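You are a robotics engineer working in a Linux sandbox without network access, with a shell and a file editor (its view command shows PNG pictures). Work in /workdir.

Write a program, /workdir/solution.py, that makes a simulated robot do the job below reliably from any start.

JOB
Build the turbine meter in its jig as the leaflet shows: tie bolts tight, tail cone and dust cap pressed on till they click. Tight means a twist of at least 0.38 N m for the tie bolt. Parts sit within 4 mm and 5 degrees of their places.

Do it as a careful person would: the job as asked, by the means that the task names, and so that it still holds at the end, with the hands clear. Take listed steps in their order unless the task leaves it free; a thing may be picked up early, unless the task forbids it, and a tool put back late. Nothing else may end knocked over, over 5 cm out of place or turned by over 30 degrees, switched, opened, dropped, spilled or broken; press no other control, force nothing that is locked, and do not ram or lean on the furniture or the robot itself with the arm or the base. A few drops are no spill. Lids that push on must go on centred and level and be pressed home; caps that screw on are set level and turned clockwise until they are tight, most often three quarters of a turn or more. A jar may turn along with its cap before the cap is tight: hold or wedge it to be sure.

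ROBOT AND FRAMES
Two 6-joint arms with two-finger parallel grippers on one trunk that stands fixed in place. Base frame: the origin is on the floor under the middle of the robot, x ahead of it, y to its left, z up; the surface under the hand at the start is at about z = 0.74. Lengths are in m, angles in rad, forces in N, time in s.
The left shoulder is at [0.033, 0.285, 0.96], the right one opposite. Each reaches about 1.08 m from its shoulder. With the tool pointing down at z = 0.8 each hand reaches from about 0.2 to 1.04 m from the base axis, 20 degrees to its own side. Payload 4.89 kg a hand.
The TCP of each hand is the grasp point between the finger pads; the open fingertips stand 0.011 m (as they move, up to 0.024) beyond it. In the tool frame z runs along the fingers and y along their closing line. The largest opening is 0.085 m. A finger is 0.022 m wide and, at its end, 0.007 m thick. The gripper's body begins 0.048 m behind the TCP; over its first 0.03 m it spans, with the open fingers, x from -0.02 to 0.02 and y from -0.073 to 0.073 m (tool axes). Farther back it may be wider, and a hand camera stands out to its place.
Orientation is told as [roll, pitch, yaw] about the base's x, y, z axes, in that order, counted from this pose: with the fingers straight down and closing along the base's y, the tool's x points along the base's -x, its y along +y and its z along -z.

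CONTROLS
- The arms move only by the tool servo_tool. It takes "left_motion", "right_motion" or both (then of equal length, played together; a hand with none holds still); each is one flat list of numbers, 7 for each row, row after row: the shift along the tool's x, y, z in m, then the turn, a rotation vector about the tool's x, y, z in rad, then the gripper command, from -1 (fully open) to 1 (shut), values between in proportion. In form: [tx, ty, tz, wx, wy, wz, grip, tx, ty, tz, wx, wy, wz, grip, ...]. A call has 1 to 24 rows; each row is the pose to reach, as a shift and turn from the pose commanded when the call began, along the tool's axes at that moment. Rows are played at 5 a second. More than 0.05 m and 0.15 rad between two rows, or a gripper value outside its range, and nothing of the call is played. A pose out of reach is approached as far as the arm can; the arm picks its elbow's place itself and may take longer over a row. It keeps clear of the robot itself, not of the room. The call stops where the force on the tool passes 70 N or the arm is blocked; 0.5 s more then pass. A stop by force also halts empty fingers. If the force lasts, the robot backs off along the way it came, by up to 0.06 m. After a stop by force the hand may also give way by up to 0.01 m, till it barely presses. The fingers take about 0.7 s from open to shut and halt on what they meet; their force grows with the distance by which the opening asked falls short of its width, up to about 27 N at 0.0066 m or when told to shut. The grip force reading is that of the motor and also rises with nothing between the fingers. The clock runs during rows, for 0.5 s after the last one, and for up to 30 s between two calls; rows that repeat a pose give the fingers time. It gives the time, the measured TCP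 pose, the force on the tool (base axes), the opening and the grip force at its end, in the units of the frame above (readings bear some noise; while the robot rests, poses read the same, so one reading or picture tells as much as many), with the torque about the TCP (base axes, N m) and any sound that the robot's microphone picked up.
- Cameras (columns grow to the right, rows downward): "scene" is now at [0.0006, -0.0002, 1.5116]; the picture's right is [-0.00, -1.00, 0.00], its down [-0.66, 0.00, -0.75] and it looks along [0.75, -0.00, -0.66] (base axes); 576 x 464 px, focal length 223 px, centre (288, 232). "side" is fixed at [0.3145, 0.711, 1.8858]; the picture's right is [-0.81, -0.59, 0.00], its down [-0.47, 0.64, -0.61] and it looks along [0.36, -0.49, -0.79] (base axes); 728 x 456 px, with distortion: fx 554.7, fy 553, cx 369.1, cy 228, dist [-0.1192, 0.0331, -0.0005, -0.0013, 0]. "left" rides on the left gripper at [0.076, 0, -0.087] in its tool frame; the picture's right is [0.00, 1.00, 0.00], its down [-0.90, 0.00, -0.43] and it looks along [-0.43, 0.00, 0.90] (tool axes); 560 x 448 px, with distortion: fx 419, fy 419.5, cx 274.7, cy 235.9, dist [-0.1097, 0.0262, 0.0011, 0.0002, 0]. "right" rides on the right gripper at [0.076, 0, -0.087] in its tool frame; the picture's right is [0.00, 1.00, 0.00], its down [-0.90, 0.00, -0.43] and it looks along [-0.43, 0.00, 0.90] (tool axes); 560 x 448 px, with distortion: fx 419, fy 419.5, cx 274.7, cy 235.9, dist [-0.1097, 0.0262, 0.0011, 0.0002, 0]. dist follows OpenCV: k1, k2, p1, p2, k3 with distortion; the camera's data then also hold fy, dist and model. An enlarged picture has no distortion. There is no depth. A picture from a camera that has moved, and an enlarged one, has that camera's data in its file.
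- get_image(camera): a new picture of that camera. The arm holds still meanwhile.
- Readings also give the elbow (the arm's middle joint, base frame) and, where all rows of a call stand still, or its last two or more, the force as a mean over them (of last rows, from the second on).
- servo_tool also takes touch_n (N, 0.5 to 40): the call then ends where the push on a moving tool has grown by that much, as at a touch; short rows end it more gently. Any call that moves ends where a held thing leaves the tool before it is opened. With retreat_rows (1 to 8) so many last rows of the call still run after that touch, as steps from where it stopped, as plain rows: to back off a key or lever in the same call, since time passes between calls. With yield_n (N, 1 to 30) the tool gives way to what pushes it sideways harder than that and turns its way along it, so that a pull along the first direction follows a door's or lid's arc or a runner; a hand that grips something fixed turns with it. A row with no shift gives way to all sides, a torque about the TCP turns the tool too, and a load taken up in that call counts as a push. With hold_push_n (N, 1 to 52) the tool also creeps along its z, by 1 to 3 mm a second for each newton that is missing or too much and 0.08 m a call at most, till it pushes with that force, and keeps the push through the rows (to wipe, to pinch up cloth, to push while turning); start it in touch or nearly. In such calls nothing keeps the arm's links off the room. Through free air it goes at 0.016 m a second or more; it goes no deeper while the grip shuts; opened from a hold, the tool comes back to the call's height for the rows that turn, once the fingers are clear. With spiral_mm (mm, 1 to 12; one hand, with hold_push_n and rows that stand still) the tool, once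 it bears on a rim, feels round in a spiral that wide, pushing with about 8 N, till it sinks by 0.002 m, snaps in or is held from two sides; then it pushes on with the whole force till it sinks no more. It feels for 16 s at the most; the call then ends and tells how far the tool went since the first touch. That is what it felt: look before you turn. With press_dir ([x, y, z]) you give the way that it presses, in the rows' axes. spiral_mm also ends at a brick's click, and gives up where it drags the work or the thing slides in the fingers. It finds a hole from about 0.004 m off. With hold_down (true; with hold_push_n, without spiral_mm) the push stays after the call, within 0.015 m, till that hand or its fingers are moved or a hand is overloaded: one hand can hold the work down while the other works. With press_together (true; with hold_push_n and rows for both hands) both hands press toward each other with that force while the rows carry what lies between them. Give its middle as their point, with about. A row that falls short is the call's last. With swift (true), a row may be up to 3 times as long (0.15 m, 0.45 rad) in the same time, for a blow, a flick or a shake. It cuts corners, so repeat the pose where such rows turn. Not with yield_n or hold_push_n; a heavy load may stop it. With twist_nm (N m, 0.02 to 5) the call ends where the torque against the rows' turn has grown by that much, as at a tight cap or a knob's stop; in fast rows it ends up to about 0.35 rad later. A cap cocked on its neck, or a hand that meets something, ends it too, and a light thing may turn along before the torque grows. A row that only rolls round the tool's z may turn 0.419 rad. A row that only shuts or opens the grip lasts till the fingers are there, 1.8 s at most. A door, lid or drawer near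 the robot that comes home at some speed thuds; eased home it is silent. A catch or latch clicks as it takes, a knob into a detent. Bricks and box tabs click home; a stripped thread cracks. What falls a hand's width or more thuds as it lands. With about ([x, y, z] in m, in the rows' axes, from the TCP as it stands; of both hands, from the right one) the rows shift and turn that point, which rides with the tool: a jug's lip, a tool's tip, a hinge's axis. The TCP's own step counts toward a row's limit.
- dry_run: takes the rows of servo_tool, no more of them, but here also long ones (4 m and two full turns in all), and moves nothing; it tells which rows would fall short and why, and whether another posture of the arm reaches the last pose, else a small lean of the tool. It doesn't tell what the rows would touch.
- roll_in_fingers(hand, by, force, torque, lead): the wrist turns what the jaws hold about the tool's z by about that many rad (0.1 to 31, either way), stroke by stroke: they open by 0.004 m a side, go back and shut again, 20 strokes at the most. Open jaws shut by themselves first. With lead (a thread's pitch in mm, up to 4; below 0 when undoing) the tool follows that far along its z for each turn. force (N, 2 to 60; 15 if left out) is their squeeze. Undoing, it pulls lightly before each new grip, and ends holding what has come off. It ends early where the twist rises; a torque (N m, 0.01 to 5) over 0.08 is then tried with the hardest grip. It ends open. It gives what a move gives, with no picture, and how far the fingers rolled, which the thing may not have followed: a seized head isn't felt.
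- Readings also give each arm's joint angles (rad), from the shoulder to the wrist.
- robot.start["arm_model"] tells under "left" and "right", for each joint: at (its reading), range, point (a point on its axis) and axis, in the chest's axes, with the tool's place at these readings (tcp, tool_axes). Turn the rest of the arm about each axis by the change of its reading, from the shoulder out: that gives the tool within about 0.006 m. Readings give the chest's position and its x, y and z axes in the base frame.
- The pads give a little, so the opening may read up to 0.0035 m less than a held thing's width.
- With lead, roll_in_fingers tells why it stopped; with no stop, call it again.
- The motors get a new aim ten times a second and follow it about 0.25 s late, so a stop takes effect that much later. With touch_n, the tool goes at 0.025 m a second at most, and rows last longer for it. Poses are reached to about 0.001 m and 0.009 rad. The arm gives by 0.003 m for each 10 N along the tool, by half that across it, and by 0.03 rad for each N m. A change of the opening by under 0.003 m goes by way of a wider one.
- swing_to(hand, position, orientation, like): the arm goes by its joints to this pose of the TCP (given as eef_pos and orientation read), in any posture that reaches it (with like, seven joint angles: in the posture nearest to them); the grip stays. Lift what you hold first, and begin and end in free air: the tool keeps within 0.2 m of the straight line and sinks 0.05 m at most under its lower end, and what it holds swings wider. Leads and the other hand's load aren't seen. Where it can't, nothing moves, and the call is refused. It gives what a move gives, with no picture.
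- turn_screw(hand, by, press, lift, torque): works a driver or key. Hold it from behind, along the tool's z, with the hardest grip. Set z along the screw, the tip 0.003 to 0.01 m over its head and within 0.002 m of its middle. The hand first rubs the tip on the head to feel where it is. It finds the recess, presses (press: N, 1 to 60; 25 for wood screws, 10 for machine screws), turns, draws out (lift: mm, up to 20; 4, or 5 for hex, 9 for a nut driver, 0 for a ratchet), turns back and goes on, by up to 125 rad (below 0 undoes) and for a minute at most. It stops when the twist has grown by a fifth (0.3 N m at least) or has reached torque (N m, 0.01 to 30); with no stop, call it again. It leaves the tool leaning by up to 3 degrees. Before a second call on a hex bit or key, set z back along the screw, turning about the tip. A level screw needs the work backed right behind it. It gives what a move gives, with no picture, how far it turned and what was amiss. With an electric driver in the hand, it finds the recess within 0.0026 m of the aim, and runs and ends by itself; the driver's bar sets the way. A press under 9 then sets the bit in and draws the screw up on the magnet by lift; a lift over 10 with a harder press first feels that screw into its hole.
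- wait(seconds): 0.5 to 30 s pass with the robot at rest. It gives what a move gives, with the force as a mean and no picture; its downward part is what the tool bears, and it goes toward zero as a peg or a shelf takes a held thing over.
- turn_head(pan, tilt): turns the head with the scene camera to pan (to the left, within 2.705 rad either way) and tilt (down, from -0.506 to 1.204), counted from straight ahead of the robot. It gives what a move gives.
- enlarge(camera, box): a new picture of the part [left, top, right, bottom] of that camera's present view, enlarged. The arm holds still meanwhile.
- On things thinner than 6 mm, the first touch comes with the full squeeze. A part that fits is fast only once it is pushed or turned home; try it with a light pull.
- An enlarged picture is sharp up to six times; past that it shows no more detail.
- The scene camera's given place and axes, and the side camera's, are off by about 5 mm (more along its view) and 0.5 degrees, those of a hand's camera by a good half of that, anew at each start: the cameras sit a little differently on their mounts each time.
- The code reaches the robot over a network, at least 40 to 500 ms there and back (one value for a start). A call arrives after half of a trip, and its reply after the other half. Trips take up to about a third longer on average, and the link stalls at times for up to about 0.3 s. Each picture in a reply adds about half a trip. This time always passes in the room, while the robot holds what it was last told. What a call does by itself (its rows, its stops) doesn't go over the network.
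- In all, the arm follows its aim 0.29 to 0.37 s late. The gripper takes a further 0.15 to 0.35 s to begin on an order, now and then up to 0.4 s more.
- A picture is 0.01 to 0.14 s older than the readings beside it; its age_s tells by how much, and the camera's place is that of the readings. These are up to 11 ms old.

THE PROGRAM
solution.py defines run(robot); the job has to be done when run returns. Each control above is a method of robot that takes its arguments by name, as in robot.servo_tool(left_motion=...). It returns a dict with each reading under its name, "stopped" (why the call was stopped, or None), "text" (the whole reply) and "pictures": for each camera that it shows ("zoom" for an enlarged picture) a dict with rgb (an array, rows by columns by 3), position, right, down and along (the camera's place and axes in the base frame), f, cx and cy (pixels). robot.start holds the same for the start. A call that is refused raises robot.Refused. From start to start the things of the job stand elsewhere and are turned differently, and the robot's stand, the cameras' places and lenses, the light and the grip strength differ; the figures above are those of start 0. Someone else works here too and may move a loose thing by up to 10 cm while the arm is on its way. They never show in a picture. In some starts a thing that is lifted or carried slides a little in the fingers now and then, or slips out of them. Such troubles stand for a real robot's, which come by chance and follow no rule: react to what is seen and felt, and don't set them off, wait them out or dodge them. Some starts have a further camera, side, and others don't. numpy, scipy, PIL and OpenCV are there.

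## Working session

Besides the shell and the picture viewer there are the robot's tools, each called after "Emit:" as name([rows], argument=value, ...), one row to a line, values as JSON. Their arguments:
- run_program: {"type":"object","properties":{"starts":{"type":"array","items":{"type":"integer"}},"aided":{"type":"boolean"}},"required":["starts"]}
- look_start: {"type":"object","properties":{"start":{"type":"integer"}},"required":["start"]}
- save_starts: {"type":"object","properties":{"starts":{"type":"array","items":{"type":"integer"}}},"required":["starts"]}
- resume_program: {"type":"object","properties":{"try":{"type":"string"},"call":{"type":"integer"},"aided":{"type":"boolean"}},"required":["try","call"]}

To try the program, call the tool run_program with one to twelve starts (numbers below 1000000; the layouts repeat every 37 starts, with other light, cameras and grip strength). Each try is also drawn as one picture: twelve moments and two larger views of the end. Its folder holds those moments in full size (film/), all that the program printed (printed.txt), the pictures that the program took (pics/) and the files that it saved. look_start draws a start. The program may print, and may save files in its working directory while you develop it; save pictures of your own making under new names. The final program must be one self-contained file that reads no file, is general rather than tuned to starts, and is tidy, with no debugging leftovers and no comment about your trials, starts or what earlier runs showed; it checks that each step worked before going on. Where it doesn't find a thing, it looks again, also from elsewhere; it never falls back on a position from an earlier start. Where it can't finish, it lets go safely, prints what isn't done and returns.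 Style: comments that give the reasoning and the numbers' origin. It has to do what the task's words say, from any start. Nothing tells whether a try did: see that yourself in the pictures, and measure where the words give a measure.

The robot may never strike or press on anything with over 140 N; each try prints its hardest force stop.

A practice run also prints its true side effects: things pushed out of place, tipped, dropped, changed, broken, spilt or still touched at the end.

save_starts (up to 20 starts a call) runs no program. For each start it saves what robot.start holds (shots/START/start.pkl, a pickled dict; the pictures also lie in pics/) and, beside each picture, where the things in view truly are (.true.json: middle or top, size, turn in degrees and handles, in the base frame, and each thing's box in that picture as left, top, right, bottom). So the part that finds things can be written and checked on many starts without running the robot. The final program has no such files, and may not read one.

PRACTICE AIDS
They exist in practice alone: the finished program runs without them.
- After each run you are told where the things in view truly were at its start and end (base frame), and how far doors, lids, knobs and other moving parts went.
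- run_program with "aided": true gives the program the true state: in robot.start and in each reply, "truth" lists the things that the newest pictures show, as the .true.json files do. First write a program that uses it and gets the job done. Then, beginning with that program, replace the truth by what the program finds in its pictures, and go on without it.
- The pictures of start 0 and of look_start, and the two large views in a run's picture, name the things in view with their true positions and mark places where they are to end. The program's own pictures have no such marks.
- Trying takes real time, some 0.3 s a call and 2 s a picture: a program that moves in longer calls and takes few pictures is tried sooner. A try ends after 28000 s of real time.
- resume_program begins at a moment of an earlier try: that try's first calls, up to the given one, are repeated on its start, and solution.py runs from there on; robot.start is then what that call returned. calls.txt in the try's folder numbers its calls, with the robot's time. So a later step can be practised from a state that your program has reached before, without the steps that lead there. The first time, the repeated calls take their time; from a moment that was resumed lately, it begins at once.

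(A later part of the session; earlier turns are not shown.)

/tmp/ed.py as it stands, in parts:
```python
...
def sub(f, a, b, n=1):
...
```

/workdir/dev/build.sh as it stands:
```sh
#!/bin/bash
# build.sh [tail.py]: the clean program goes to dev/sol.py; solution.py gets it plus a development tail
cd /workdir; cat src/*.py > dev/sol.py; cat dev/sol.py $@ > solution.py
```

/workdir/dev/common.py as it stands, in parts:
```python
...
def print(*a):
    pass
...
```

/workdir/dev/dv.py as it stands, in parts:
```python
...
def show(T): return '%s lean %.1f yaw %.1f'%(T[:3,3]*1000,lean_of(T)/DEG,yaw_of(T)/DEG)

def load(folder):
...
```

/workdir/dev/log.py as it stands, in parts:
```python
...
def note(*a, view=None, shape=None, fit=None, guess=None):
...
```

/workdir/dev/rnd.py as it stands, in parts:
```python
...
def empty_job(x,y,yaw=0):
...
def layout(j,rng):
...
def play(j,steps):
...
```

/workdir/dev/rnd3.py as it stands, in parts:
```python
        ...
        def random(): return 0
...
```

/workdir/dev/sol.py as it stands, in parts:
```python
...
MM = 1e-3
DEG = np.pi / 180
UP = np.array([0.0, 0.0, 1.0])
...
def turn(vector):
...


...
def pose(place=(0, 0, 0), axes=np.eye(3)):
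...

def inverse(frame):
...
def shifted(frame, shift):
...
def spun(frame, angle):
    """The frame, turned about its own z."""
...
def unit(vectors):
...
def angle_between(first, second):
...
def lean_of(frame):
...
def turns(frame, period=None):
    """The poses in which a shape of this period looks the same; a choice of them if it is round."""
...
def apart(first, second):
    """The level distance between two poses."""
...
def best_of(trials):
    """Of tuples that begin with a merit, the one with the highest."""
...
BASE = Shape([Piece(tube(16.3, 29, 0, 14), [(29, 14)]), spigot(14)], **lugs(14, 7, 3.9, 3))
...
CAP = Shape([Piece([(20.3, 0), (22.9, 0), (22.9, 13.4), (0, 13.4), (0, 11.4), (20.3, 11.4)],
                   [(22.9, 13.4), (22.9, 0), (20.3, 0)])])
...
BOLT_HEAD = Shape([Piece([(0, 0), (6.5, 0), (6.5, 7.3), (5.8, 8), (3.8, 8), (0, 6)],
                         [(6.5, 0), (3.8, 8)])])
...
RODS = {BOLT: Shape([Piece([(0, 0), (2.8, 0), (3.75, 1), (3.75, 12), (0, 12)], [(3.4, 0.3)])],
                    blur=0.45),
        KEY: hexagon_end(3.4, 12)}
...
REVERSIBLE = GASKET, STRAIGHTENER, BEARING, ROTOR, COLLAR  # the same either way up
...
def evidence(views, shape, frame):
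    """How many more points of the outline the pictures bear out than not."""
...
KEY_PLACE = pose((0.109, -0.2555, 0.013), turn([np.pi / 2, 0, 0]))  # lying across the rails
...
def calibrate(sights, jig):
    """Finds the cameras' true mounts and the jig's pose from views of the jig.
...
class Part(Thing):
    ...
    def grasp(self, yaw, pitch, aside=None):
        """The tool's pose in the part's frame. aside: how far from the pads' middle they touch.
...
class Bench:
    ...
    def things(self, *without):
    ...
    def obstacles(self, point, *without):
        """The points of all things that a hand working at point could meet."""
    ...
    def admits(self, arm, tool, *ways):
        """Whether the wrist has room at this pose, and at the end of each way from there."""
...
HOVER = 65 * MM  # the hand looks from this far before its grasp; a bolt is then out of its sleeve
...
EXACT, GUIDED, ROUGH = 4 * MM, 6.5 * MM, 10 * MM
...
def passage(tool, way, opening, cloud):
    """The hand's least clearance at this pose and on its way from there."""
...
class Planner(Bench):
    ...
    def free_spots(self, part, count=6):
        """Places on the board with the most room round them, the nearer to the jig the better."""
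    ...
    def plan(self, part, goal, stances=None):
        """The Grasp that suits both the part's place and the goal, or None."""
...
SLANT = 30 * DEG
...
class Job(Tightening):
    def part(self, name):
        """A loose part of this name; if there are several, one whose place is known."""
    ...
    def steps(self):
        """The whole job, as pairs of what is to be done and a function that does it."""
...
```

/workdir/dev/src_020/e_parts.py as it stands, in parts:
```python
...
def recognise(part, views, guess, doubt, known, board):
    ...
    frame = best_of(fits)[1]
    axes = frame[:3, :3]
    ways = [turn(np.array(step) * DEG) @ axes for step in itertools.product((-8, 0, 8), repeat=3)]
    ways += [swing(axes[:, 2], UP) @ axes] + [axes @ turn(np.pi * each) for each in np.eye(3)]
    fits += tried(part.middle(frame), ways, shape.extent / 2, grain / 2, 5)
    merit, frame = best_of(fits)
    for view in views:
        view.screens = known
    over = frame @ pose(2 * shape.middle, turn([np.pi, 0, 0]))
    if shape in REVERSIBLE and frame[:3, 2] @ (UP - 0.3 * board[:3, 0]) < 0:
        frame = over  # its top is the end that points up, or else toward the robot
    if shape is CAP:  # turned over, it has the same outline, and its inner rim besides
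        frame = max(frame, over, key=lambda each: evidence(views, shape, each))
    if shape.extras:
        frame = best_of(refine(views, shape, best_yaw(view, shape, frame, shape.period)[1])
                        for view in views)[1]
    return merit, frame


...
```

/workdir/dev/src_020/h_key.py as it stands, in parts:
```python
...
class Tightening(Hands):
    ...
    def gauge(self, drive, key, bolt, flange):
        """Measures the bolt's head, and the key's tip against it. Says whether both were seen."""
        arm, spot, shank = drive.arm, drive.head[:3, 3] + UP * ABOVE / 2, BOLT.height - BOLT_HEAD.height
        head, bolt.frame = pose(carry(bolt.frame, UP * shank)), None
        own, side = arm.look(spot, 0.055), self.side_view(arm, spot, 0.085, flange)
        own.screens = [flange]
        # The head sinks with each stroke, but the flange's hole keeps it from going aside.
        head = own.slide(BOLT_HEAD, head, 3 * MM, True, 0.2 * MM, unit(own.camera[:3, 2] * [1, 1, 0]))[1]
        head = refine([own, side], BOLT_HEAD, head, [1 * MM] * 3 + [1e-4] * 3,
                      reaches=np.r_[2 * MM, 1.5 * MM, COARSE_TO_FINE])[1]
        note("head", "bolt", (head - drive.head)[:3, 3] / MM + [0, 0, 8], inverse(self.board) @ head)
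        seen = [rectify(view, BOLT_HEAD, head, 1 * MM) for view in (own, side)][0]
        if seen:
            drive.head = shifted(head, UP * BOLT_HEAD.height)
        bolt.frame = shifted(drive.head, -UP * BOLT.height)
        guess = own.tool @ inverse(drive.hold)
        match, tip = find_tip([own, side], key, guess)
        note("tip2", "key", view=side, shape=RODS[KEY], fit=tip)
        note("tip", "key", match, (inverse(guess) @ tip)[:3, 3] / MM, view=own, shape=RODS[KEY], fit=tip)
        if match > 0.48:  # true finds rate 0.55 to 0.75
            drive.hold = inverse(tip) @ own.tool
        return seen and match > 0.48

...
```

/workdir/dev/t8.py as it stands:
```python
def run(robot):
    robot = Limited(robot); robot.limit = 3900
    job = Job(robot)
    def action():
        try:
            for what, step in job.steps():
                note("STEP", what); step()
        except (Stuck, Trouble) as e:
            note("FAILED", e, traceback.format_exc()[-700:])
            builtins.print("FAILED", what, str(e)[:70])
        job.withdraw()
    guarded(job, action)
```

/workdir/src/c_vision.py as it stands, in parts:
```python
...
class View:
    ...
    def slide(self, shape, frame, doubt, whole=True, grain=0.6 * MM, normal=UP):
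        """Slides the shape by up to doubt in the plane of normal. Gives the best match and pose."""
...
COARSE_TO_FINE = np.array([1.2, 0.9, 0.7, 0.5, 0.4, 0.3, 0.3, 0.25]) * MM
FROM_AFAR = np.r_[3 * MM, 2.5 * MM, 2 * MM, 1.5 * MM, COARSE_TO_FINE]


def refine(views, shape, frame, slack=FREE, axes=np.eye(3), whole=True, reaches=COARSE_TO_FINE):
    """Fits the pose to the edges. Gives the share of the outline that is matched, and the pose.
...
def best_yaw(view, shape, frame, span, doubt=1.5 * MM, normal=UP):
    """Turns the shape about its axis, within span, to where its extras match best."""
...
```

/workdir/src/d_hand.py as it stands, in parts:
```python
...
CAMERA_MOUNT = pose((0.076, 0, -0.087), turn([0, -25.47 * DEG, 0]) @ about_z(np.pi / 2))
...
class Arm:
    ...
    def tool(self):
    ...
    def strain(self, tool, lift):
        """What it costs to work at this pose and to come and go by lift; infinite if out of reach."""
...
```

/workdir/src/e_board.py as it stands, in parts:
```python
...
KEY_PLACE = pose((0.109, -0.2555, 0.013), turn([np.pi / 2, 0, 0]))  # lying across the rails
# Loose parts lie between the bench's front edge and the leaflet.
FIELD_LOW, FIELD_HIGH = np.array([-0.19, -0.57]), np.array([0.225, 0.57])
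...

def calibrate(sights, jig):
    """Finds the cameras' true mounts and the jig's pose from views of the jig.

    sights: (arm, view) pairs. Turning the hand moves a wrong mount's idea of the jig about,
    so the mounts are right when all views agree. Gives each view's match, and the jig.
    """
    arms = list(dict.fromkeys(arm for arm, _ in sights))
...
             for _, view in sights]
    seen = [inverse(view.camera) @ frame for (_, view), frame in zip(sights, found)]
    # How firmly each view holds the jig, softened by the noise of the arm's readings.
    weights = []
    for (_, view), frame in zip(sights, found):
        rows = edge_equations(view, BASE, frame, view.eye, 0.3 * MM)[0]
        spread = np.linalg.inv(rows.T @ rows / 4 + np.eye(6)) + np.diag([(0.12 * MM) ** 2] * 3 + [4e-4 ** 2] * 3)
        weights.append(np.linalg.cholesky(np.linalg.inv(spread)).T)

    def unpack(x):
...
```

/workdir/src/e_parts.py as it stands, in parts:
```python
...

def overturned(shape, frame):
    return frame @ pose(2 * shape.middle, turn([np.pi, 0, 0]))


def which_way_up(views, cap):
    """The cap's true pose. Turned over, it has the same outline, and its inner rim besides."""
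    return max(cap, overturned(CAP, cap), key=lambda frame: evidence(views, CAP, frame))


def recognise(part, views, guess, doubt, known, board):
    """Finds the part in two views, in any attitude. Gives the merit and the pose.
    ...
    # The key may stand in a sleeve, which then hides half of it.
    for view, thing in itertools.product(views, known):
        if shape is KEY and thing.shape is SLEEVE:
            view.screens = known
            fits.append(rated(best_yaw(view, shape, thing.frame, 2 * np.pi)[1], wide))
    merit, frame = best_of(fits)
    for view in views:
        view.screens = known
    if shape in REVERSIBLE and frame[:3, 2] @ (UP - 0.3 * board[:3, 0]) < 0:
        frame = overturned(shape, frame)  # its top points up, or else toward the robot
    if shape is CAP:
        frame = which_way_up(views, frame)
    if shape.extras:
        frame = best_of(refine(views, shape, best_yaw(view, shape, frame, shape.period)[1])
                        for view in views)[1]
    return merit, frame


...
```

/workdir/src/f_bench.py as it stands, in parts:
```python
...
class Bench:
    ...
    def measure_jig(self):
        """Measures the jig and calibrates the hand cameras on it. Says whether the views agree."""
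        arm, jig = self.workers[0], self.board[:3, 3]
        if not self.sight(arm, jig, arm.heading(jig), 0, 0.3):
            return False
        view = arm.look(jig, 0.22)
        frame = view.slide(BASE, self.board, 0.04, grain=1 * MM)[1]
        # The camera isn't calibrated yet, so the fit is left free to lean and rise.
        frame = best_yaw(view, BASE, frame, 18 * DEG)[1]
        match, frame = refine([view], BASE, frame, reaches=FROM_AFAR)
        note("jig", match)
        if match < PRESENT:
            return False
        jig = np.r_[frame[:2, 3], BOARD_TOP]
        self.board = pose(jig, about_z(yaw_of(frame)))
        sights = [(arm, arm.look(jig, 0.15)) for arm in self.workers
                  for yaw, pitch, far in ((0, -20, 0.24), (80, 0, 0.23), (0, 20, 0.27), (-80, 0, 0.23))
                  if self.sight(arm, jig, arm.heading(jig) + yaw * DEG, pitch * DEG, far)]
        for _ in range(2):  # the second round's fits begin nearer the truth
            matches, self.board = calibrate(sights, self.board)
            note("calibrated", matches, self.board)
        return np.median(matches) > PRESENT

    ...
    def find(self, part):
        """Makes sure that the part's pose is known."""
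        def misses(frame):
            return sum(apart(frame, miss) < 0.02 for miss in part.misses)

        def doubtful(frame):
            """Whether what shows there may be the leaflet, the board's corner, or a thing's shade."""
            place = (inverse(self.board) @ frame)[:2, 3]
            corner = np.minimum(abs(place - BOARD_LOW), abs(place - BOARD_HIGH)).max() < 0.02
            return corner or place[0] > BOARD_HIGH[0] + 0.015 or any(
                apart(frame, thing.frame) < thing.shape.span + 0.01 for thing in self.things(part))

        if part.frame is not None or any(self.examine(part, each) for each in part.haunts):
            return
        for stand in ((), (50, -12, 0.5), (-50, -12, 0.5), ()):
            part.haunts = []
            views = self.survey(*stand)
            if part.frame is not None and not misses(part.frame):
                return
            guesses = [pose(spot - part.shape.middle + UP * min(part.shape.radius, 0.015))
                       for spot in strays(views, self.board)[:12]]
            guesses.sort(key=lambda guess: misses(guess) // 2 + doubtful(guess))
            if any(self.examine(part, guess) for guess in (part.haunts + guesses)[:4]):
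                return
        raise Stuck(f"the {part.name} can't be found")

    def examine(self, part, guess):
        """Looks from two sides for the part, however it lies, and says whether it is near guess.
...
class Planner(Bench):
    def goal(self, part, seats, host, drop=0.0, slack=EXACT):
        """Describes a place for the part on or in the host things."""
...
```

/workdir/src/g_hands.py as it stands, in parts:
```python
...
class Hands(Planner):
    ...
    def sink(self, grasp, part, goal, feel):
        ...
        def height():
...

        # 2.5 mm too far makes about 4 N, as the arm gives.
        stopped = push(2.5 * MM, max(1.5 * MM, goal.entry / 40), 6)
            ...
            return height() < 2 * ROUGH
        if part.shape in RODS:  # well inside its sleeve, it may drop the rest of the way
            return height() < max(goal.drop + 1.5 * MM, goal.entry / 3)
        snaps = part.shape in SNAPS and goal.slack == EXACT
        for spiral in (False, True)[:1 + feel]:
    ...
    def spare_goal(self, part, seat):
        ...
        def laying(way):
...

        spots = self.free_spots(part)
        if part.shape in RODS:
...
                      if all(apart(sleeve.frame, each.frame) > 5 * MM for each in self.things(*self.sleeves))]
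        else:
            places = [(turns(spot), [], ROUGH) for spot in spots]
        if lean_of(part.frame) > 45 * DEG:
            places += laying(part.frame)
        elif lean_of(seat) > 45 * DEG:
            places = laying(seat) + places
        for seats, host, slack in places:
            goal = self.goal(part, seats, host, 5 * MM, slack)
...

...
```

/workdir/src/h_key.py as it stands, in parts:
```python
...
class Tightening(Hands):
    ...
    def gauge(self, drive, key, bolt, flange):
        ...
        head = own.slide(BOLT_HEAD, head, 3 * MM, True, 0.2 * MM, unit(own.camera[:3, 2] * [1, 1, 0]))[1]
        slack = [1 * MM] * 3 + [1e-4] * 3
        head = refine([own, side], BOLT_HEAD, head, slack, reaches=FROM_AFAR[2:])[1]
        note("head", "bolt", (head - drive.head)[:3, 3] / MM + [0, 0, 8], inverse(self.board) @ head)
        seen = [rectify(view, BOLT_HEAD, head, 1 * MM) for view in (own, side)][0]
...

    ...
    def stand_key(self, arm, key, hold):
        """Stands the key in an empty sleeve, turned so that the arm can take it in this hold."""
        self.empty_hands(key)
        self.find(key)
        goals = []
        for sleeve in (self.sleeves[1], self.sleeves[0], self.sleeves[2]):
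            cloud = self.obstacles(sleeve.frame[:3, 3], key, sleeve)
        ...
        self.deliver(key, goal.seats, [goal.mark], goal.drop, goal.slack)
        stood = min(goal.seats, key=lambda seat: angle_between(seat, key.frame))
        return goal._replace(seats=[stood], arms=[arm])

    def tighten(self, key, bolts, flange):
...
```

```bash
cd /tmp; python3 - <<'E'
from ed import sub
sub('f_bench.py','''            if part.frame is not None and not misses(part.frame):
                return
''','''            found = part.frame
            if found is not None and not misses(found):
                # Only a close look tells whether the cap has landed upside down.
                if part.shape is CAP and not self.examine(part, found):
                    part.frame = found
                return
''')
sub('e_parts.py','''def overturned(shape, frame):
    return frame @ pose(2 * shape.middle, turn([np.pi, 0, 0]))


def which_way_up(views, cap):
    """The cap's true pose. Turned over, it has the same outline, and its inner rim besides."""
    return max(cap, overturned(CAP, cap), key=lambda frame: evidence(views, CAP, frame))


''','')
sub('e_parts.py','''    if shape in REVERSIBLE and frame[:3, 2] @ (UP - 0.3 * board[:3, 0]) < 0:
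        frame = overturned(shape, frame)  # its top points up, or else toward the robot
    if shape is CAP:
        frame = which_way_up(views, frame)
''','''    over = frame @ pose(2 * shape.middle, turn([np.pi, 0, 0]))
    if shape in REVERSIBLE and frame[:3, 2] @ (UP - 0.3 * board[:3, 0]) < 0:
        frame = over  # its top is the end that points up, or else toward the robot
    if shape is CAP:  # turned over, it has the same outline, and its inner rim besides
        frame = max(frame, over, key=lambda each: evidence(views, shape, each))
''')
sub('g_hands.py','''        if part.shape in RODS:  # well inside its sleeve, it may drop the rest of the way
            return height() < max(goal.drop + 1.5 * MM, goal.entry / 3)
''','''        if part.shape in RODS:  # 20 mm inside its sleeve, it slides down the rest of the way
            return height() < max(goal.drop + 1.5 * MM, goal.entry - 20 * MM)
''')
E
cd /workdir; dev/build.sh dev/log.py dev/common.py dev/t8.py; cd dev; export OMP_NUM_THREADS=1 OPENBLAS_NUM_THREADS=1; cat > cal2.py <<'E'
from dv import *
rng=np.random.default_rng(0)
class A: pass
for f in ('020_start21','020_start14','018_start15'):
    L,vs=load('/workdir/runs/'+f); vs=vs[1:9]
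    print(f,[ (inverse(CAMERA_MOUNT)@m)[:3,3]*1000 for m in L['mounts'].values()])
    for k in range(3):
        arms={'left':A(),'right':A()}
        err={s:pose(np.r_[rng.normal(0,.003,2),rng.choice([-.012,.012])],turn(rng.normal(0,.006,3))) for s in arms}
        for v in vs: v.camera=v.tool@L['mounts'][v.side]@err[v.side]
        B=shifted(L['board'],np.r_[rng.normal(0,.003,2),0]); s=[(arms[v.side],v) for v in vs]
        for _ in range(2):
            t=time.time(); m,B=calibrate(s,B); print('  ',np.array(m),show(B),'%.1fs'%(time.time()-t))
E
python3 cal2.py & cat rnd.py; (time python3 rnd.py 0 12) 2>&1 | tail -30; wait
```

```text
"""Random layouts through the real deliver loop with a fake pick/put."""
from fake import *
from lay import board_of,NAMES
POOL={}
for s_ in range(24):
    for t in truth(s_):
        if t['name'] in NAMES: POOL.setdefault(NAMES[t['name']],[]).append(carry(inverse(board_of(s_)),t['centre'])[:2])
POOL[CAP]=[carry(inverse(job_for(s_).board),job_for(s_).part('dust cap').frame[:3,3])[:2] for s_ in range(12)]
sol.print=lambda *a:None
START=pickle.load(open('/workdir/shots/0/start.pkl','rb'))
def empty_job(x,y,yaw=0):
    r=R(); r.start=START; j=Job(r)
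    j.board=pose(about_z(yaw*DEG)@[x,y,0]+[0,0,0.748],about_z(yaw*DEG))
    j.workers=[a for a in j.arms if np.hypot(*(j.board[:3,3]-a.shoulder)[:2])<0.97]
    j.furnish(); return j
def rest_pose(shape,xy,rng):
    beyond=np.maximum(BOARD_LOW-xy,xy-BOARD_HIGH); k=beyond.argmax(); b=beyond[k]; r=shape.radius
    out=np.zeros(3); out[k]=np.sign(xy[k]); spin=about_z(rng.uniform(0,6.28))
    if b<0: return pose((*xy,0),spin)
    if b>r: return pose((*xy,-0.008),spin)
    edge=np.r_[xy,0]-out*b; side=np.array([-out[1],out[0],0])
    lean=np.arcsin(min(0.008/(r+b),1))
    if lean>42*DEG or (r<0.01 and rng.random()<0.5):
        if shape is BEARING:
            ax=turn(side*np.pi/2); ax=ax if ax[0,2]<0.1 else turn(-side*np.pi/2); return pose(edge+out*0.0055-ax[:,2]*0.004,ax)
        ax=about_z(rng.uniform(-1,1))@turn(side*np.pi/2); return pose(edge+out*0.021-ax[:,2]*0.009,ax)
    ax=turn(lean*side); foot=edge+ax@out*b
    return pose(foot,ax@spin)
def layout(j,rng):
    fixed=np.vstack([t.cloud for t in j.things() if t.shape is not RAIL]); rails=np.vstack([t.cloud for t in j.rails]); placed=[]
    for p in j.loose:
        while p.frame is None:
            xy=POOL[p.shape][rng.integers(len(POOL[p.shape]))]+rng.uniform(-0.02,0.02,2); c=carry(j.board,(*xy,0)); r=p.shape.span
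            if min(np.hypot(c[0]-0.033,c[1]-y) for y in (-.285,.285))>1.025 or xy[0]<-0.165: continue
            if xy[0]+r>0.235 and abs(xy[1])<0.29 or xy[0]+p.shape.radius>0.2 and abs(xy[1])<0.29: continue
            if np.hypot(*(fixed-c)[:,:2].T).min()<r+0.015 or np.hypot(*(rails-c)[:,:2].T).min()<p.shape.radius: continue
            if any(np.hypot(*(c-d)[:2])<r+q+0.02 for d,q in placed): continue
            p.frame=j.board@rest_pose(p.shape,xy,rng); placed.append((c,r))
def play(j,steps):
    out=[]
    def pick(part,goal,stances=None):
        g=j.plan(part,goal,stances)
        if g is None: out.append('%s NONE %s'%(part.name[-7:],show(inverse(j.board)@part.frame))); raise Awkward('none')
        if part.shape is KEY: out.append(tell(part,g))
        return g
    def put(g,part,goal): part.frame=g.seat; j.arms[0].clicks+=1
    def screw_down(drive,key,bolt,mark,wanted):
        a,b=j.stroke(drive.arm,drive.hold,pose(carry(bolt.frame,UP*BOLT.height))); out.append('%.0f'%((a-b)/DEG)); return True
    j.pick=pick; j.screw_down=screw_down; j.put=put; j.empty_hands=lambda p:None
    for what,step in steps:
        try: step()
        except Stuck as e: out.append('STUCK '+str(e)); break
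    return out
if __name__=='__main__':
    for seed in range(int(sys.argv[1]),int(sys.argv[2])):
        rng=np.random.default_rng(seed); x=rng.choice([0.785,0.835,0.885],p=[0.48,0.44,0.08]); y=rng.choice([-0.145,-0.095,-0.045,0.005]); yaw=-45*(rng.random()<0.12 and x<0.85)
        j=empty_job(x,y,yaw); layout(j,rng); t0=time.time(); S=j.steps()
        print(seed,x,y,yaw,'|'.join(play(j,S[2:16]+[S[-2]])),'%.0fs'%(time.time()-t0),flush=True)
020_start21 [array([-0.74, -0.21,  3.78]), array([ 4.22, -1.45,  0.92])]
   [0.66 0.74 0.71 0.54 0.56 0.59 0.62 0.6 ] [834.94   4.66 747.05] lean 0.0 yaw -0.2 1.2s
   [0.83 0.76 0.71 0.75 0.85 0.85 0.8  0.84] [834.92   4.94 748.15] lean 0.0 yaw -0.0 1.1s
   [0.3  0.26 0.32 0.29 0.85 0.81 0.23 0.35] [835.65   4.76 750.83] lean 0.0 yaw 0.4 1.1s
   [0.7  0.47 0.65 0.52 0.83 0.84 0.75 0.86] [834.84   4.76 748.72] lean 0.0 yaw 0.1 1.2s
   [0.8  0.74 0.33 0.34 0.3  0.34 0.28 0.32] [835.24   4.77 750.82] lean 0.0 yaw -0.4 1.2s
   [0.82 0.76 0.72 0.71 0.37 0.41 0.62 0.36] [835.04   5.   748.97] lean 0.0 yaw -0.1 1.1s
020_start14 [array([ 0.39, -1.78,  4.48]), array([-0.99, -1.36, -5.86])]
   [0.31 0.39 0.48 0.27 0.71 0.35 0.54 0.34] [834.3    4.7  745.47] lean 0.0 yaw -0.1 1.1s
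   [0.8  0.68 0.65 0.74 0.81 0.83 0.75 0.79] [834.87   4.96 748.09] lean 0.0 yaw 0.0 1.0s
   [0.25 0.26 0.25 0.25 0.59 0.8  0.73 0.79] [834.96   4.83 749.08] lean 0.0 yaw -0.2 1.1s
   [0.76 0.46 0.65 0.69 0.77 0.8  0.75 0.81] [834.88   4.75 748.23] lean 0.0 yaw -0.0 1.0s
   [0.25 0.3  0.3  0.28 0.26 0.32 0.29 0.28] [835.17   5.25 753.64] lean 0.0 yaw 1.1 1.0s
   [0.79 0.69 0.65 0.74 0.81 0.83 0.75 0.79] [834.88   4.98 748.09] lean 0.0 yaw 0.0 1.0s
018_start15 [array([ 0.06, -1.56, -6.56]), array([-1.18, -4.09,  3.97])]
   [0.41 0.26 0.37 0.33 0.35 0.27 0.16 0.32] [885.59 -95.63 746.08] lean 0.0 yaw -1.2 1.1s
   [0.76 0.73 0.8  0.8  0.82 0.81 0.74 0.78] [884.92 -95.04 748.22] lean 0.0 yaw -0.1 1.0s
   [0.29 0.28 0.25 0.2  0.33 0.34 0.28 0.27] [885.46 -94.62 754.73] lean 0.0 yaw 0.5 1.0s
   [0.74 0.65 0.78 0.8  0.82 0.81 0.75 0.79] [884.92 -95.12 748.55] lean 0.0 yaw -0.0 1.1s
   [0.27 0.25 0.22 0.22 0.33 0.31 0.63 0.38] [884.69 -95.   745.77] lean 0.0 yaw 0.0 1.1s
   [0.35 0.33 0.37 0.35 0.82 0.81 0.73 0.77] [884.88 -95.04 748.95] lean 0.0 yaw 0.0 1.1s
    self.find(part)
    ~~~~~~~~~^^^^^^
  File "/workdir/dev/sol.py", line 1512, in find
    if part.frame is not None or any(self.examine(part, each) for each in part.haunts):
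                                 ~~~^^^^^^^^^^^^^^^^^^^^^^^^^^^^^^^^^^^^^^^^^^^^^^^^^^
  File "/workdir/dev/sol.py", line 1512, in <genexpr>
    if part.frame is not None or any(self.examine(part, each) for each in part.haunts):
                                     ~~~~~~~~~~~~^^^^^^^^^^^^
  File "/workdir/dev/sol.py", line 1542, in examine
    if self.sight(arm, point, arm.heading(point) + yaw * DEG, 0, 0.33)]
       ~~~~~~~~~~^^^^^^^^^^^^^^^^^^^^^^^^^^^^^^^^^^^^^^^^^^^^^^^^^^^^^
  File "/workdir/dev/sol.py", line 1417, in sight
    self.travel(arm, goal, OPEN)
    ~~~~~~~~~~~^^^^^^^^^^^^^^^^^
  File "/workdir/dev/sol.py", line 1377, in travel
    self.park(self.other(arm))
    ~~~~~~~~~^^^^^^^^^^^^^^^^^
  File "/workdir/dev/sol.py", line 1382, in park
    self.cross(arm, arm.park, None, 0.025)
    ~~~~~~~~~~^^^^^^^^^^^^^^^^^^^^^^^^^^^^
  File "/workdir/dev/sol.py", line 1406, in cross
    stopped = arm.play(path[1:] + arm.line(path[-1], goal, 0.03, 0.12) + [goal], opening)
  File "/workdir/dev/sol.py", line 764, in play
    self.take(self.robot.servo_tool(**{self.side + "_motion": [float(x) for x in rows]},
              ^^^^^^^^^^^^^^^^^^^^^
AttributeError: 'R' object has no attribute 'servo_tool'

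real	0m28.870s
user	0m28.320s
sys	0m0.165s
```

```bash
cd /tmp; python3 - <<'E'
from ed import sub
sub('c_vision.py','''FROM_AFAR = np.r_[3 * MM, 2.5 * MM, 2 * MM, 1.5 * MM, COARSE_TO_FINE]
''','')
sub('h_key.py','''        slack = [1 * MM] * 3 + [1e-4] * 3
        head = refine([own, side], BOLT_HEAD, head, slack, reaches=FROM_AFAR[2:])[1]
''','''        head = refine([own, side], BOLT_HEAD, head, [1 * MM] * 3 + [1e-4] * 3,
                      reaches=np.r_[2 * MM, 1.5 * MM, COARSE_TO_FINE])[1]
''')
sub('e_board.py','''    found = [refine([view], BASE, view.slide(BASE, jig, 15 * MM)[1], reaches=FROM_AFAR)[1]
             for _, view in sights]
''','''    found = [fit_base(view, jig)[1] for _, view in sights]
''')
sub('e_board.py','''def calibrate(sights, jig):''','''def fit_base(view, guess):
    """Fits the base in the view of an uncalibrated camera, which may be 15 mm nearer or farther."""
    ray = unit(guess[:3, 3] - view.eye)
    frames = [view.slide(BASE, shifted(guess, ray * far * MM), 15 * MM)[1]
              for far in range(-15, 16, 5)]
    return best_of(refine([view], BASE, frame) for frame in frames)


def calibrate(sights, jig):''')
sub('f_bench.py','''        # The camera isn't calibrated yet, so the fit is left free to lean and rise.
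        frame = best_yaw(view, BASE, frame, 18 * DEG)[1]
        match, frame = refine([view], BASE, frame, reaches=FROM_AFAR)
''','''        match, frame = fit_base(view, best_yaw(view, BASE, frame, 18 * DEG)[1])
''')
E
cd /workdir; dev/build.sh dev/log.py dev/common.py dev/t8.py; cd dev; export OMP_NUM_THREADS=1 OPENBLAS_NUM_THREADS=1; sed -i 's/    j.pick=pick; /    def examine(p,g): p.frame,p.propped=g,True; out.append("EXAMINE"); return True\n    j.examine=examine; j.pick=pick; /' rnd.py;  python3 cal2.py & (time python3 rnd.py 0 16) 2>&1 | tail -30; wait
```

```text
020_start21 [array([-0.74, -0.21,  3.78]), array([ 4.22, -1.45,  0.92])]
   [0.84 0.76 0.71 0.75 0.85 0.85 0.8  0.84] [834.92   4.94 748.14] lean 0.0 yaw -0.1 4.2s
   [0.84 0.76 0.71 0.75 0.85 0.85 0.8  0.84] [834.92   4.94 748.13] lean 0.0 yaw -0.0 4.2s
   [0.84 0.76 0.7  0.75 0.85 0.85 0.8  0.84] [834.92   4.94 748.07] lean 0.0 yaw -0.0 4.2s
   [0.84 0.76 0.71 0.75 0.85 0.85 0.8  0.84] [834.92   4.94 748.13] lean 0.0 yaw -0.0 4.4s
   [0.84 0.76 0.71 0.75 0.85 0.85 0.8  0.84] [834.91   4.94 748.11] lean 0.0 yaw -0.0 4.2s
   [0.84 0.76 0.71 0.75 0.85 0.85 0.8  0.84] [834.92   4.94 748.13] lean 0.0 yaw -0.0 4.4s
020_start14 [array([ 0.39, -1.78,  4.48]), array([-0.99, -1.36, -5.86])]
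   [0.79 0.68 0.65 0.75 0.81 0.83 0.75 0.79] [834.87   4.96 748.08] lean 0.0 yaw 0.0 4.6s
   [0.8  0.68 0.66 0.75 0.81 0.83 0.75 0.78] [834.87   4.97 748.09] lean 0.0 yaw 0.0 4.5s
   [0.8  0.68 0.65 0.75 0.81 0.83 0.75 0.79] [834.87   4.96 748.09] lean 0.0 yaw 0.0 4.4s
   [0.8  0.68 0.65 0.74 0.81 0.83 0.75 0.79] [834.87   4.96 748.09] lean 0.0 yaw 0.0 4.2s
   [0.79 0.68 0.66 0.75 0.8  0.83 0.75 0.79] [834.87   4.96 748.14] lean 0.0 yaw 0.0 4.3s
   [0.8  0.68 0.65 0.74 0.8  0.83 0.75 0.79] [834.87   4.97 748.08] lean 0.0 yaw 0.0 4.1s
018_start15 [array([ 0.06, -1.56, -6.56]), array([-1.18, -4.09,  3.97])]
   [0.76 0.73 0.8  0.8  0.82 0.81 0.75 0.78] [884.92 -95.04 748.22] lean 0.0 yaw -0.1 4.0s
   [0.76 0.72 0.79 0.8  0.82 0.81 0.75 0.78] [884.92 -95.04 748.23] lean 0.0 yaw -0.1 4.0s
   [0.76 0.73 0.79 0.81 0.82 0.81 0.75 0.78] [884.92 -95.04 748.22] lean 0.0 yaw -0.1 3.9s
   [0.76 0.73 0.79 0.8  0.82 0.81 0.75 0.78] [884.92 -95.04 748.23] lean 0.0 yaw -0.1 4.1s
   [0.76 0.73 0.79 0.8  0.82 0.81 0.75 0.78] [884.92 -95.04 748.22] lean 0.0 yaw -0.1 4.0s
   [0.76 0.73 0.79 0.8  0.82 0.81 0.75 0.78] [884.92 -95.04 748.22] lean 0.0 yaw -0.1 4.0s
0 0.835 -0.045 -45  3s
1 0.835 0.005 0  4s
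2 0.785 -0.145 0  4s
3 0.785 -0.145 0 bearing NONE [-131.5  -101.48    0.  ] lean 90.0 yaw -0.0 5s
4 0.885 0.005 0 ust cap NONE [ 116.79 -196.01    0.  ] lean 0.0 yaw 154.9|EXAMINE|ust cap NONE [ 116.79 -196.01    0.  ] lean 0.0 yaw 154.9|STUCK the dust cap lies where no hand can take it 23s
5 0.835 -0.145 0  4s
6 0.835 -0.045 0  3s
7 0.835 -0.045 0  4s
8 0.785 -0.145 0  3s
9 0.835 0.005 0  3s
10 0.885 -0.095 0 bearing NONE [ 150.83 -283.73    0.  ] lean 0.0 yaw -94.2|EXAMINE|bearing NONE [ 150.83 -283.73    0.  ] lean 0.0 yaw -94.2|STUCK the bearing lies where no hand can take it 9s
11 0.785 0.005 0 bearing NONE [179.5   79.91   0.  ] lean 90.0 yaw -0.0|bearing NONE [  38.7  -113.88    7.86] lean 90.0 yaw 22.2 11s
12 0.785 0.005 0  3s
13 0.835 0.005 0  5s
14 0.835 -0.045 0 bearing NONE [-131.5   104.56    0.  ] lean 90.0 yaw -0.0 7s
15 0.835 -0.045 0  4s

real	1m35.655s
user	1m34.219s
sys	0m0.124s
```

```bash
cd /tmp; python3 - <<'E'
from ed import sub
sub('f_bench.py','''        for _ in range(2):  # the second round's fits begin nearer the truth
            matches, self.board = calibrate(sights, self.board)
            note("calibrated", matches, self.board)
''','''        matches, self.board = calibrate(sights, self.board)
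        note("calibrated", matches, self.board)
''')
E
cd /workdir; dev/build.sh dev/log.py dev/common.py dev/t8.py; cd dev; export OMP_NUM_THREADS=1 OPENBLAS_NUM_THREADS=1; cat > rnd5.py <<'E'
import rnd; from rnd import *
sol.Bench.admits=lambda *a:True
for seed in (4,10):
        rng=np.random.default_rng(seed); x=rng.choice([0.785,0.835,0.885],p=[0.48,0.44,0.08]); y=rng.choice([-0.145,-0.095,-0.045,0.005]); yaw=-45*(rng.random()<0.12 and x<0.85)
        j=empty_job(x,y,yaw); layout(j,rng); t0=time.time(); S=j.steps()
        print('noadmit',seed,x,y,yaw,'|'.join(play(j,S[2:16]+[S[-2]])),'%.0fs'%(time.time()-t0),flush=True)
E
cat rnd2.py; python3 rnd5.py & python3 rnd2.py 0 0.785 0.835 0.885 2>&1 | cut -c1-420;  python3 rnd2.py -45 0.785 0.835 2>&1 | cut -c1-420; wait
```

```text
from rnd import *
for yaw,x,y in [(int(sys.argv[1]),x,y) for x in map(float,sys.argv[2:]) for y in (-0.195,-0.145,-0.095,-0.045,0.005,0.055)]:
    j=empty_job(x,y,yaw); t0=time.time(); S=j.steps()
    j.part('dust cap').frame=j.board@pose((-0.09,-0.12,0))
    j.deliver=lambda part,seats,*a:setattr(part,'frame',seats[0])
    for w,s in S[2:16]: s()
    del j.deliver
    print(yaw,x,y,'|'.join(play(j,S[16:])),'%.0fs'%(time.time()-t0),flush=True)
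noadmit 4 0.885 0.005 0 ust cap NONE [ 116.79 -196.01    0.  ] lean 0.0 yaw 154.9|EXAMINE|ust cap NONE [ 116.79 -196.01    0.  ] lean 0.0 yaw 154.9|STUCK the dust cap lies where no hand can take it 21s
noadmit 10 0.885 -0.095 0 bearing NONE [ 150.83 -283.73    0.  ] lean 0.0 yaw -94.2|EXAMINE|bearing NONE [ 150.83 -283.73    0.  ] lean 0.0 yaw -94.2|STUCK the bearing lies where no hand can take it 8s
0 0.785 -0.195  key r60| key r30|186|246|246| key r60 2s
0 0.785 -0.145  key r60| key r30|186|246|246| key r60 2s
0 0.785 -0.095  key r60| key r30|186|186|246| key r60 2s
0 0.785 -0.045  key r60| key r30|126|186|186| key r60 2s
0 0.785 0.005  key r60| key r30|126|186|186| key r60 3s
0 0.785 0.055  key r60| key r30|126|126|186| key r60 3s
0 0.835 -0.195  key r50| key r30|126|186|186| key r60 3s
0 0.835 -0.145  key r60| key r30|126|186|186| key r60 2s
0 0.835 -0.095  key r60| key r30|126|186|186| key r60 3s
0 0.835 -0.045  key r60| key r30|126|126|186| key r60 3s
0 0.835 0.005  key r60| key r30|126|126|186| key r60 4s
0 0.835 0.055  key r60| key r30|66|126|126| key r60 3s
0 0.885 -0.195  key r50 narrow| key r30|126|186|186|hex key NONE [  50. -280.    0.] lean 0.0 yaw 90.0| key r60|hex key NONE [  50. -235.    0.] lean 0.0 yaw 75.0| key r60|hex key NONE [  50. -280.    0.] lean 0.0 yaw 75.0| key r60|hex key NONE [  50. -235.    0.] lean 0.0 yaw 75.0| key r60|hex key NONE [  50. -280.    0.] lean 0.0 yaw 75.0| key r60|hex key NONE [  50. -235.    0.] lean 0.0 yaw 75.0| key r60|STUCK th
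0 0.885 -0.145  key r60 narrow| key r30|126|126|186| key r60 3s
0 0.885 -0.095  key r60 narrow| key r30|126|126|126| key r60 3s
0 0.885 -0.045  key r55 narrow| key r30|66|126|126| key r60 4s
0 0.885 0.005  key r55 narrow| key r30|66|126|126| key r60 4s
0 0.885 0.055  key r55 narrow| key r30|6|66|126| key r60 4s
-45 0.785 -0.195  key r60| key r30|246|246|246| key r60 2s
-45 0.785 -0.145  key r60| key r30|246|246|246| key r60 2s
-45 0.785 -0.095  key r60| key r30|246|246|246| key r60 2s
-45 0.785 -0.045  key r60| key r30|246|246|246| key r60 2s
-45 0.785 0.005  key r60| key r30|246|246|246| key r60 2s
-45 0.785 0.055  key r60| key r30|246|246|246| key r60 2s
-45 0.835 -0.195  key r60| key r30|246|246|246| key r60 2s
-45 0.835 -0.145  key r60| key r30|246|246|246| key r60 2s
-45 0.835 -0.095  key r60| key r30|246|246|246| key r60 2s
-45 0.835 -0.045  key r60| key r30|246|246|246| key r60 2s
-45 0.835 0.005  key r60| key r30|246|246|246| key r60 2s
-45 0.835 0.055  key r60| key r30|246|246|246| key r60 2s
```

```bash
cd /workdir/dev; export OMP_NUM_THREADS=1 OPENBLAS_NUM_THREADS=1; cat > rnd6.py <<'E'
from rnd import *
for yaw,x,y in eval(sys.argv[1]):
    j=empty_job(x,y,yaw); t0=time.time(); S=j.steps()
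    j.deliver=lambda part,seats,*a:setattr(part,'frame',seats[0])
    for w,s in S[2:19]+S[-2:-1]: s()
    del j.deliver
    key=j.part('hex key'); hold=shifted(key.grasp(np.pi, SLANT), UP * 4 * MM); arm=j.arms[1]
    goal=j.goal(key,[j.board@KEY_PLACE],j.rails,2*MM,ROUGH)
    for sl in j.sleeves:
        row=''
        cloud=j.obstacles(sl.frame[:3,3],key,sl)
        for seat in turns(sl.frame):
            key.frame=seat
            ok=arm.strain(seat @ hold, UP * HOVER) < 0.8 and passage(seat @ hold, UP * HOVER, 0.02, cloud) > 6 * MM and j.admits(arm,seat@hold,UP*HOVER)
            row+='.b!B'[(j.plan(key,goal) is not None)+2*ok]
        print(yaw,x,y,row,'%.0fs'%(time.time()-t0),flush=True)
E
python3 rnd6.py "[(0,.785,-.145),(0,.785,.005),(0,.835,-.145),(0,.835,.005)]" > /tmp/a.txt & python3 rnd6.py "[(0,.885,-.195),(0,.885,-.095),(0,.885,.005),(-45,.785,.055)]" > /tmp/b.txt; wait; cat /tmp/a.txt /tmp/b.txt
```

```text
0 0.785 -0.145 bbbbBBBBBBBBBBB!!!!!!.bb 22s
0 0.785 -0.145 bbbBBBBBBBBBBB!!!!!!!.bb 42s
0 0.785 -0.145 bbbBBBBBBBBB!!!!!!!!!.bb 62s
0 0.785 0.005 bbbbbBBBBBBBBBB!!!!!!!.b 28s
0 0.785 0.005 bbbbBBBBBBBBBB!!!!!!!!.b 55s
0 0.785 0.005 bbbbBBBBBBB!!!!!!!!!!!.b 79s
0 0.835 -0.145 bbbbbBBBBBBBB!!!!!!!...b 25s
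0 0.835 -0.145 bbbbbBBBBBBBB!!!!!!!...b 48s
0 0.835 -0.145 bbbbbBBBBBBB!!!!!!!!...b 69s
0 0.835 0.005 bbbbbbBBBBBBBB!!!!!!.... 29s
0 0.835 0.005 bbbbbbBBBBBB!!!!!!!!.... 51s
0 0.835 0.005 bbbbbBBBBB!!!!!!!!!!.... 74s
0 0.885 -0.195 ......!!!!!!!!!!!!!..... 31s
0 0.885 -0.195 ......!!!!!!!!!!!!...... 60s
0 0.885 -0.195 ......!!!!!!!!!!!!...... 83s
0 0.885 -0.095 bbbbbbbBBBBB!!!!!!!..... 25s
0 0.885 -0.095 bbbbbbBBBBBB!!!!!!!..... 48s
0 0.885 -0.095 bbbbbbBBBBB!!!!!!!!..... 70s
0 0.885 0.005 .bbbbbbBBBBB!!!!!!!..... 26s
0 0.885 0.005 .bbbbbbBBBB!!!!!!!!..... 50s
0 0.885 0.005 bbbbbbbBB!!!!!!!!!!..... 72s
-45 0.785 0.055 bbbBBBBBBBBBBBBBBB!!BBbb 21s
-45 0.785 0.055 bbBBBBBBBBBBBBBBBBB!Bbbb 38s
-45 0.785 0.055 bbBBBBBBBBBBBBBBBBB!Bbbb 56s
```

```bash
cd /tmp; python3 - <<'E'
from ed import sub
sub('h_key.py','''        stood = min(goal.seats, key=lambda seat: angle_between(seat, key.frame))
        return goal._replace(seats=[stood], arms=[arm])
''','''        back = min(goal.seats, key=lambda seat: angle_between(seat, spun(self.board, KEY_YAW)))
        return goal._replace(seats=[back], arms=[arm])
''')
sub('h_key.py','''        """Stands the key in an empty sleeve, turned so that the arm can take it in this hold."""
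''','''        """Stands the key in an empty sleeve, turned so that the arm can take it in this hold.

        Gives the Goal for putting it back there.
        """
''')
sub('e_board.py','''# Loose parts lie between''','''KEY_YAW = 90 * DEG  # standing in a sleeve at this turn, it can be laid there in one move
# Loose parts lie between''')
sub('g_hands.py','''        spots = self.free_spots(part)
        if part.shape in RODS:
            places = [(turns(sleeve.frame), [sleeve], GUIDED) for sleeve in self.sleeves
                      if all(apart(sleeve.frame, each.frame) > 5 * MM for each in self.things(*self.sleeves))]
        else:
            places = [(turns(spot), [], ROUGH) for spot in spots]
        if lean_of(part.frame) > 45 * DEG:
            places += laying(part.frame)
        elif lean_of(seat) > 45 * DEG:
            places = laying(seat) + places
''','''        spots, to_lie = self.free_spots(part), lean_of(seat) > 45 * DEG
        if part.shape in RODS:
            others = self.things(*self.sleeves)
            places = [([spun(each.frame, KEY_YAW)] if to_lie else turns(each.frame), [each], GUIDED)
                      for each in self.sleeves
                      if all(apart(each.frame, thing.frame) > 5 * MM for thing in others)]
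        else:
            places = [(turns(spot), [], ROUGH) for spot in spots]
        if lean_of(part.frame) > 45 * DEG:
            places += laying(part.frame)
        elif to_lie:
            places += laying(seat)
''')
E
cd /workdir; sed -i 's/robot.limit = 3900/robot.limit = 4300/' dev/t8.py; dev/build.sh dev/log.py dev/common.py dev/t8.py; cd dev; export OMP_NUM_THREADS=1 OPENBLAS_NUM_THREADS=1; cat > rnd7.py <<'E'
from rnd import *
for yaw,x,y in eval(sys.argv[1]):
  for ky in (180,240,300):
    j=empty_job(x,y,yaw); t0=time.time(); S=j.steps()
    j.deliver=lambda part,seats,*a:setattr(part,'frame',seats[0])
    for w,s in S[2:19]+S[-2:-1]: s()
    del j.deliver
    key=j.part('hex key'); key.frame=spun(j.sleeves[1].frame,ky*DEG)
    print(yaw,x,y,ky,'|'.join(play(j,S[-1:]))[:300],'%.0fs'%(time.time()-t0),flush=True)
E
python3 rnd7.py "[(0,.785,-.145),(0,.835,.005),(0,.885,-.095)]" > /tmp/a.txt & python3 rnd2.py 0 0.785 0.835 0.885 | cut -c1-200 > /tmp/b.txt;  python3 rnd2.py -45 0.785 | cut -c1-200 >> /tmp/b.txt; wait; cat /tmp/a.txt /tmp/b.txt; cat reg.py | head -40
```

```text
0 0.785 -0.145 180  key r-50 1s
0 0.785 -0.145 240 hex key NONE [  50. -280.    0.] lean 0.0 yaw -120.0|STUCK the hex key lies where no hand can take it 9s
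0 0.785 -0.145 300 hex key NONE [  50. -280.    0.] lean 0.0 yaw -60.0|STUCK the hex key lies where no hand can take it 11s
0 0.835 0.005 180 hex key NONE [  50. -280.    0.] lean 0.0 yaw 180.0| key r45| key r60 5s
0 0.835 0.005 240 hex key NONE [  50. -280.    0.] lean 0.0 yaw -120.0|STUCK the hex key lies where no hand can take it 12s
0 0.835 0.005 300 hex key NONE [  50. -280.    0.] lean 0.0 yaw -60.0|STUCK the hex key lies where no hand can take it 9s
0 0.885 -0.095 180 hex key NONE [  50. -280.    0.] lean 0.0 yaw 180.0| key r50| key r60 3s
0 0.885 -0.095 240 hex key NONE [  50. -280.    0.] lean 0.0 yaw -120.0|STUCK the hex key lies where no hand can take it 9s
0 0.885 -0.095 300 hex key NONE [  50. -280.    0.] lean 0.0 yaw -60.0|STUCK the hex key lies where no hand can take it 10s
0 0.785 -0.195  key r60| key r30|186|246|246| key r60 2s
0 0.785 -0.145  key r60| key r30|186|246|246| key r60 2s
0 0.785 -0.095  key r60| key r30|186|186|246| key r60 2s
0 0.785 -0.045  key r60| key r30|126|186|186| key r60 2s
0 0.785 0.005  key r60| key r30|126|186|186| key r60 3s
0 0.785 0.055  key r60| key r30|126|126|186| key r60 3s
0 0.835 -0.195  key r50| key r30|126|186|186| key r60 3s
0 0.835 -0.145  key r60| key r30|126|186|186| key r60 2s
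0 0.835 -0.095  key r60| key r30|126|186|186| key r60 3s
0 0.835 -0.045  key r60| key r30|126|126|186| key r60 3s
0 0.835 0.005  key r60| key r30|126|126|186| key r60 3s
0 0.835 0.055  key r60| key r30|66|126|126| key r60 3s
0 0.885 -0.195  key r50 narrow| key r30|126|186|186|hex key NONE [  50. -280.    0.] lean 0.0 yaw 90.0| key r60|hex key NONE [  50. -235.    0.] lean 0.0 yaw 90.0| key r60|hex key NONE [  50. -280.   
0 0.885 -0.145  key r60 narrow| key r30|126|126|186| key r60 3s
0 0.885 -0.095  key r60 narrow| key r30|126|126|126| key r60 3s
0 0.885 -0.045  key r55 narrow| key r30|66|126|126| key r60 4s
0 0.885 0.005  key r55 narrow| key r30|66|126|126| key r60 5s
0 0.885 0.055  key r55 narrow| key r30|6|66|126| key r60 5s
-45 0.785 -0.195  key r60| key r30|246|246|246| key r60 2s
-45 0.785 -0.145  key r60| key r30|246|246|246| key r60 2s
-45 0.785 -0.095  key r60| key r30|246|246|246| key r50 3s
-45 0.785 -0.045  key r60| key r30|246|246|246| key r45 3s
-45 0.785 0.005  key r60| key r30|246|246|246| key r45 3s
-45 0.785 0.055  key r60| key r30|246|246|246| key r55 3s
"""Regression: rerun recognise on logged examine events."""
from dv import *
import re
def cases(folder):
    L,vs=load(folder); ev=L['events']
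    parts={p.name:p for p in scattered_parts()+laid_out_parts(np.eye(4))}
    for e in ev:
        if e['what']=='examine':
            g=re.findall(r'\(([-\d.]+) ([-\d.]+) ([-\d.]+) l([-\d.]+) y([-\d.]+)\)',e['line'])[1]; g=[float(x) for x in g]
            guess=e.get('guess')
            if guess is None:
                guess=pose(np.array(g[:3])/1000,about_z(g[4]*DEG))
                if g[3]>45: guess=pose(guess[:3,3]+[-0.04,0.01,-0.035])
            known=[]
            for s,f in e['screens']:
                sh=getattr(sol,s); P=[p for p in parts.values() if p.shape is sh]
                if P and apart(f,L['board'])>0.05:
                    t=Part(P[0].name,sh,P[0].tint,1,(0,1),1); t.frame=f
                else: t=Thing(sh,f)
                known.append(t)
            yield e,parts[e['name']],[vs[e['view']],vs[e['view']+1]],guess,known,L['board']
POS={(0,34),(0,38),(2,22),(2,32),(5,20),(5,36),(5,52),(6,30),(6,39),(6,49),(6,58),(7,62),(9,28),(9,40),(9,53),(11,46)}
NEG={(5,18),(5,30),(5,48),(6,18),(6,20),(6,37),(7,46),(7,50),(7,66),(7,68),(9,18),(5,66)}
if __name__=='__main__':
    want=POS if sys.argv[1]=='pos' else NEG if sys.argv[1]=='neg' else eval(sys.argv[1])
    ims=[]
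    for s in sorted({s for s,_ in want}):
        for e,part,views,guess,known,B in cases('/workdir/runs/016_start%d'%s):
            if (s,e['view']) in want:
                t0=time.time(); m,f=recognise(part,views,guess,0.02+part.shape.extent/3,known,B)
                print(s,e['view'],part.name,'%.2f'%m,show(f),'was',e['line'].split(part.name)[1][:5],'%.0fs'%(time.time()-t0),flush=True)
                ims.append(overlay(views[0],[(part.shape,f)]))
    mont(ims,min(6,len(ims)),'/workdir/pics/%s.png'%(sys.argv[2] if len(sys.argv)>2 else 'm'),0.55)
```

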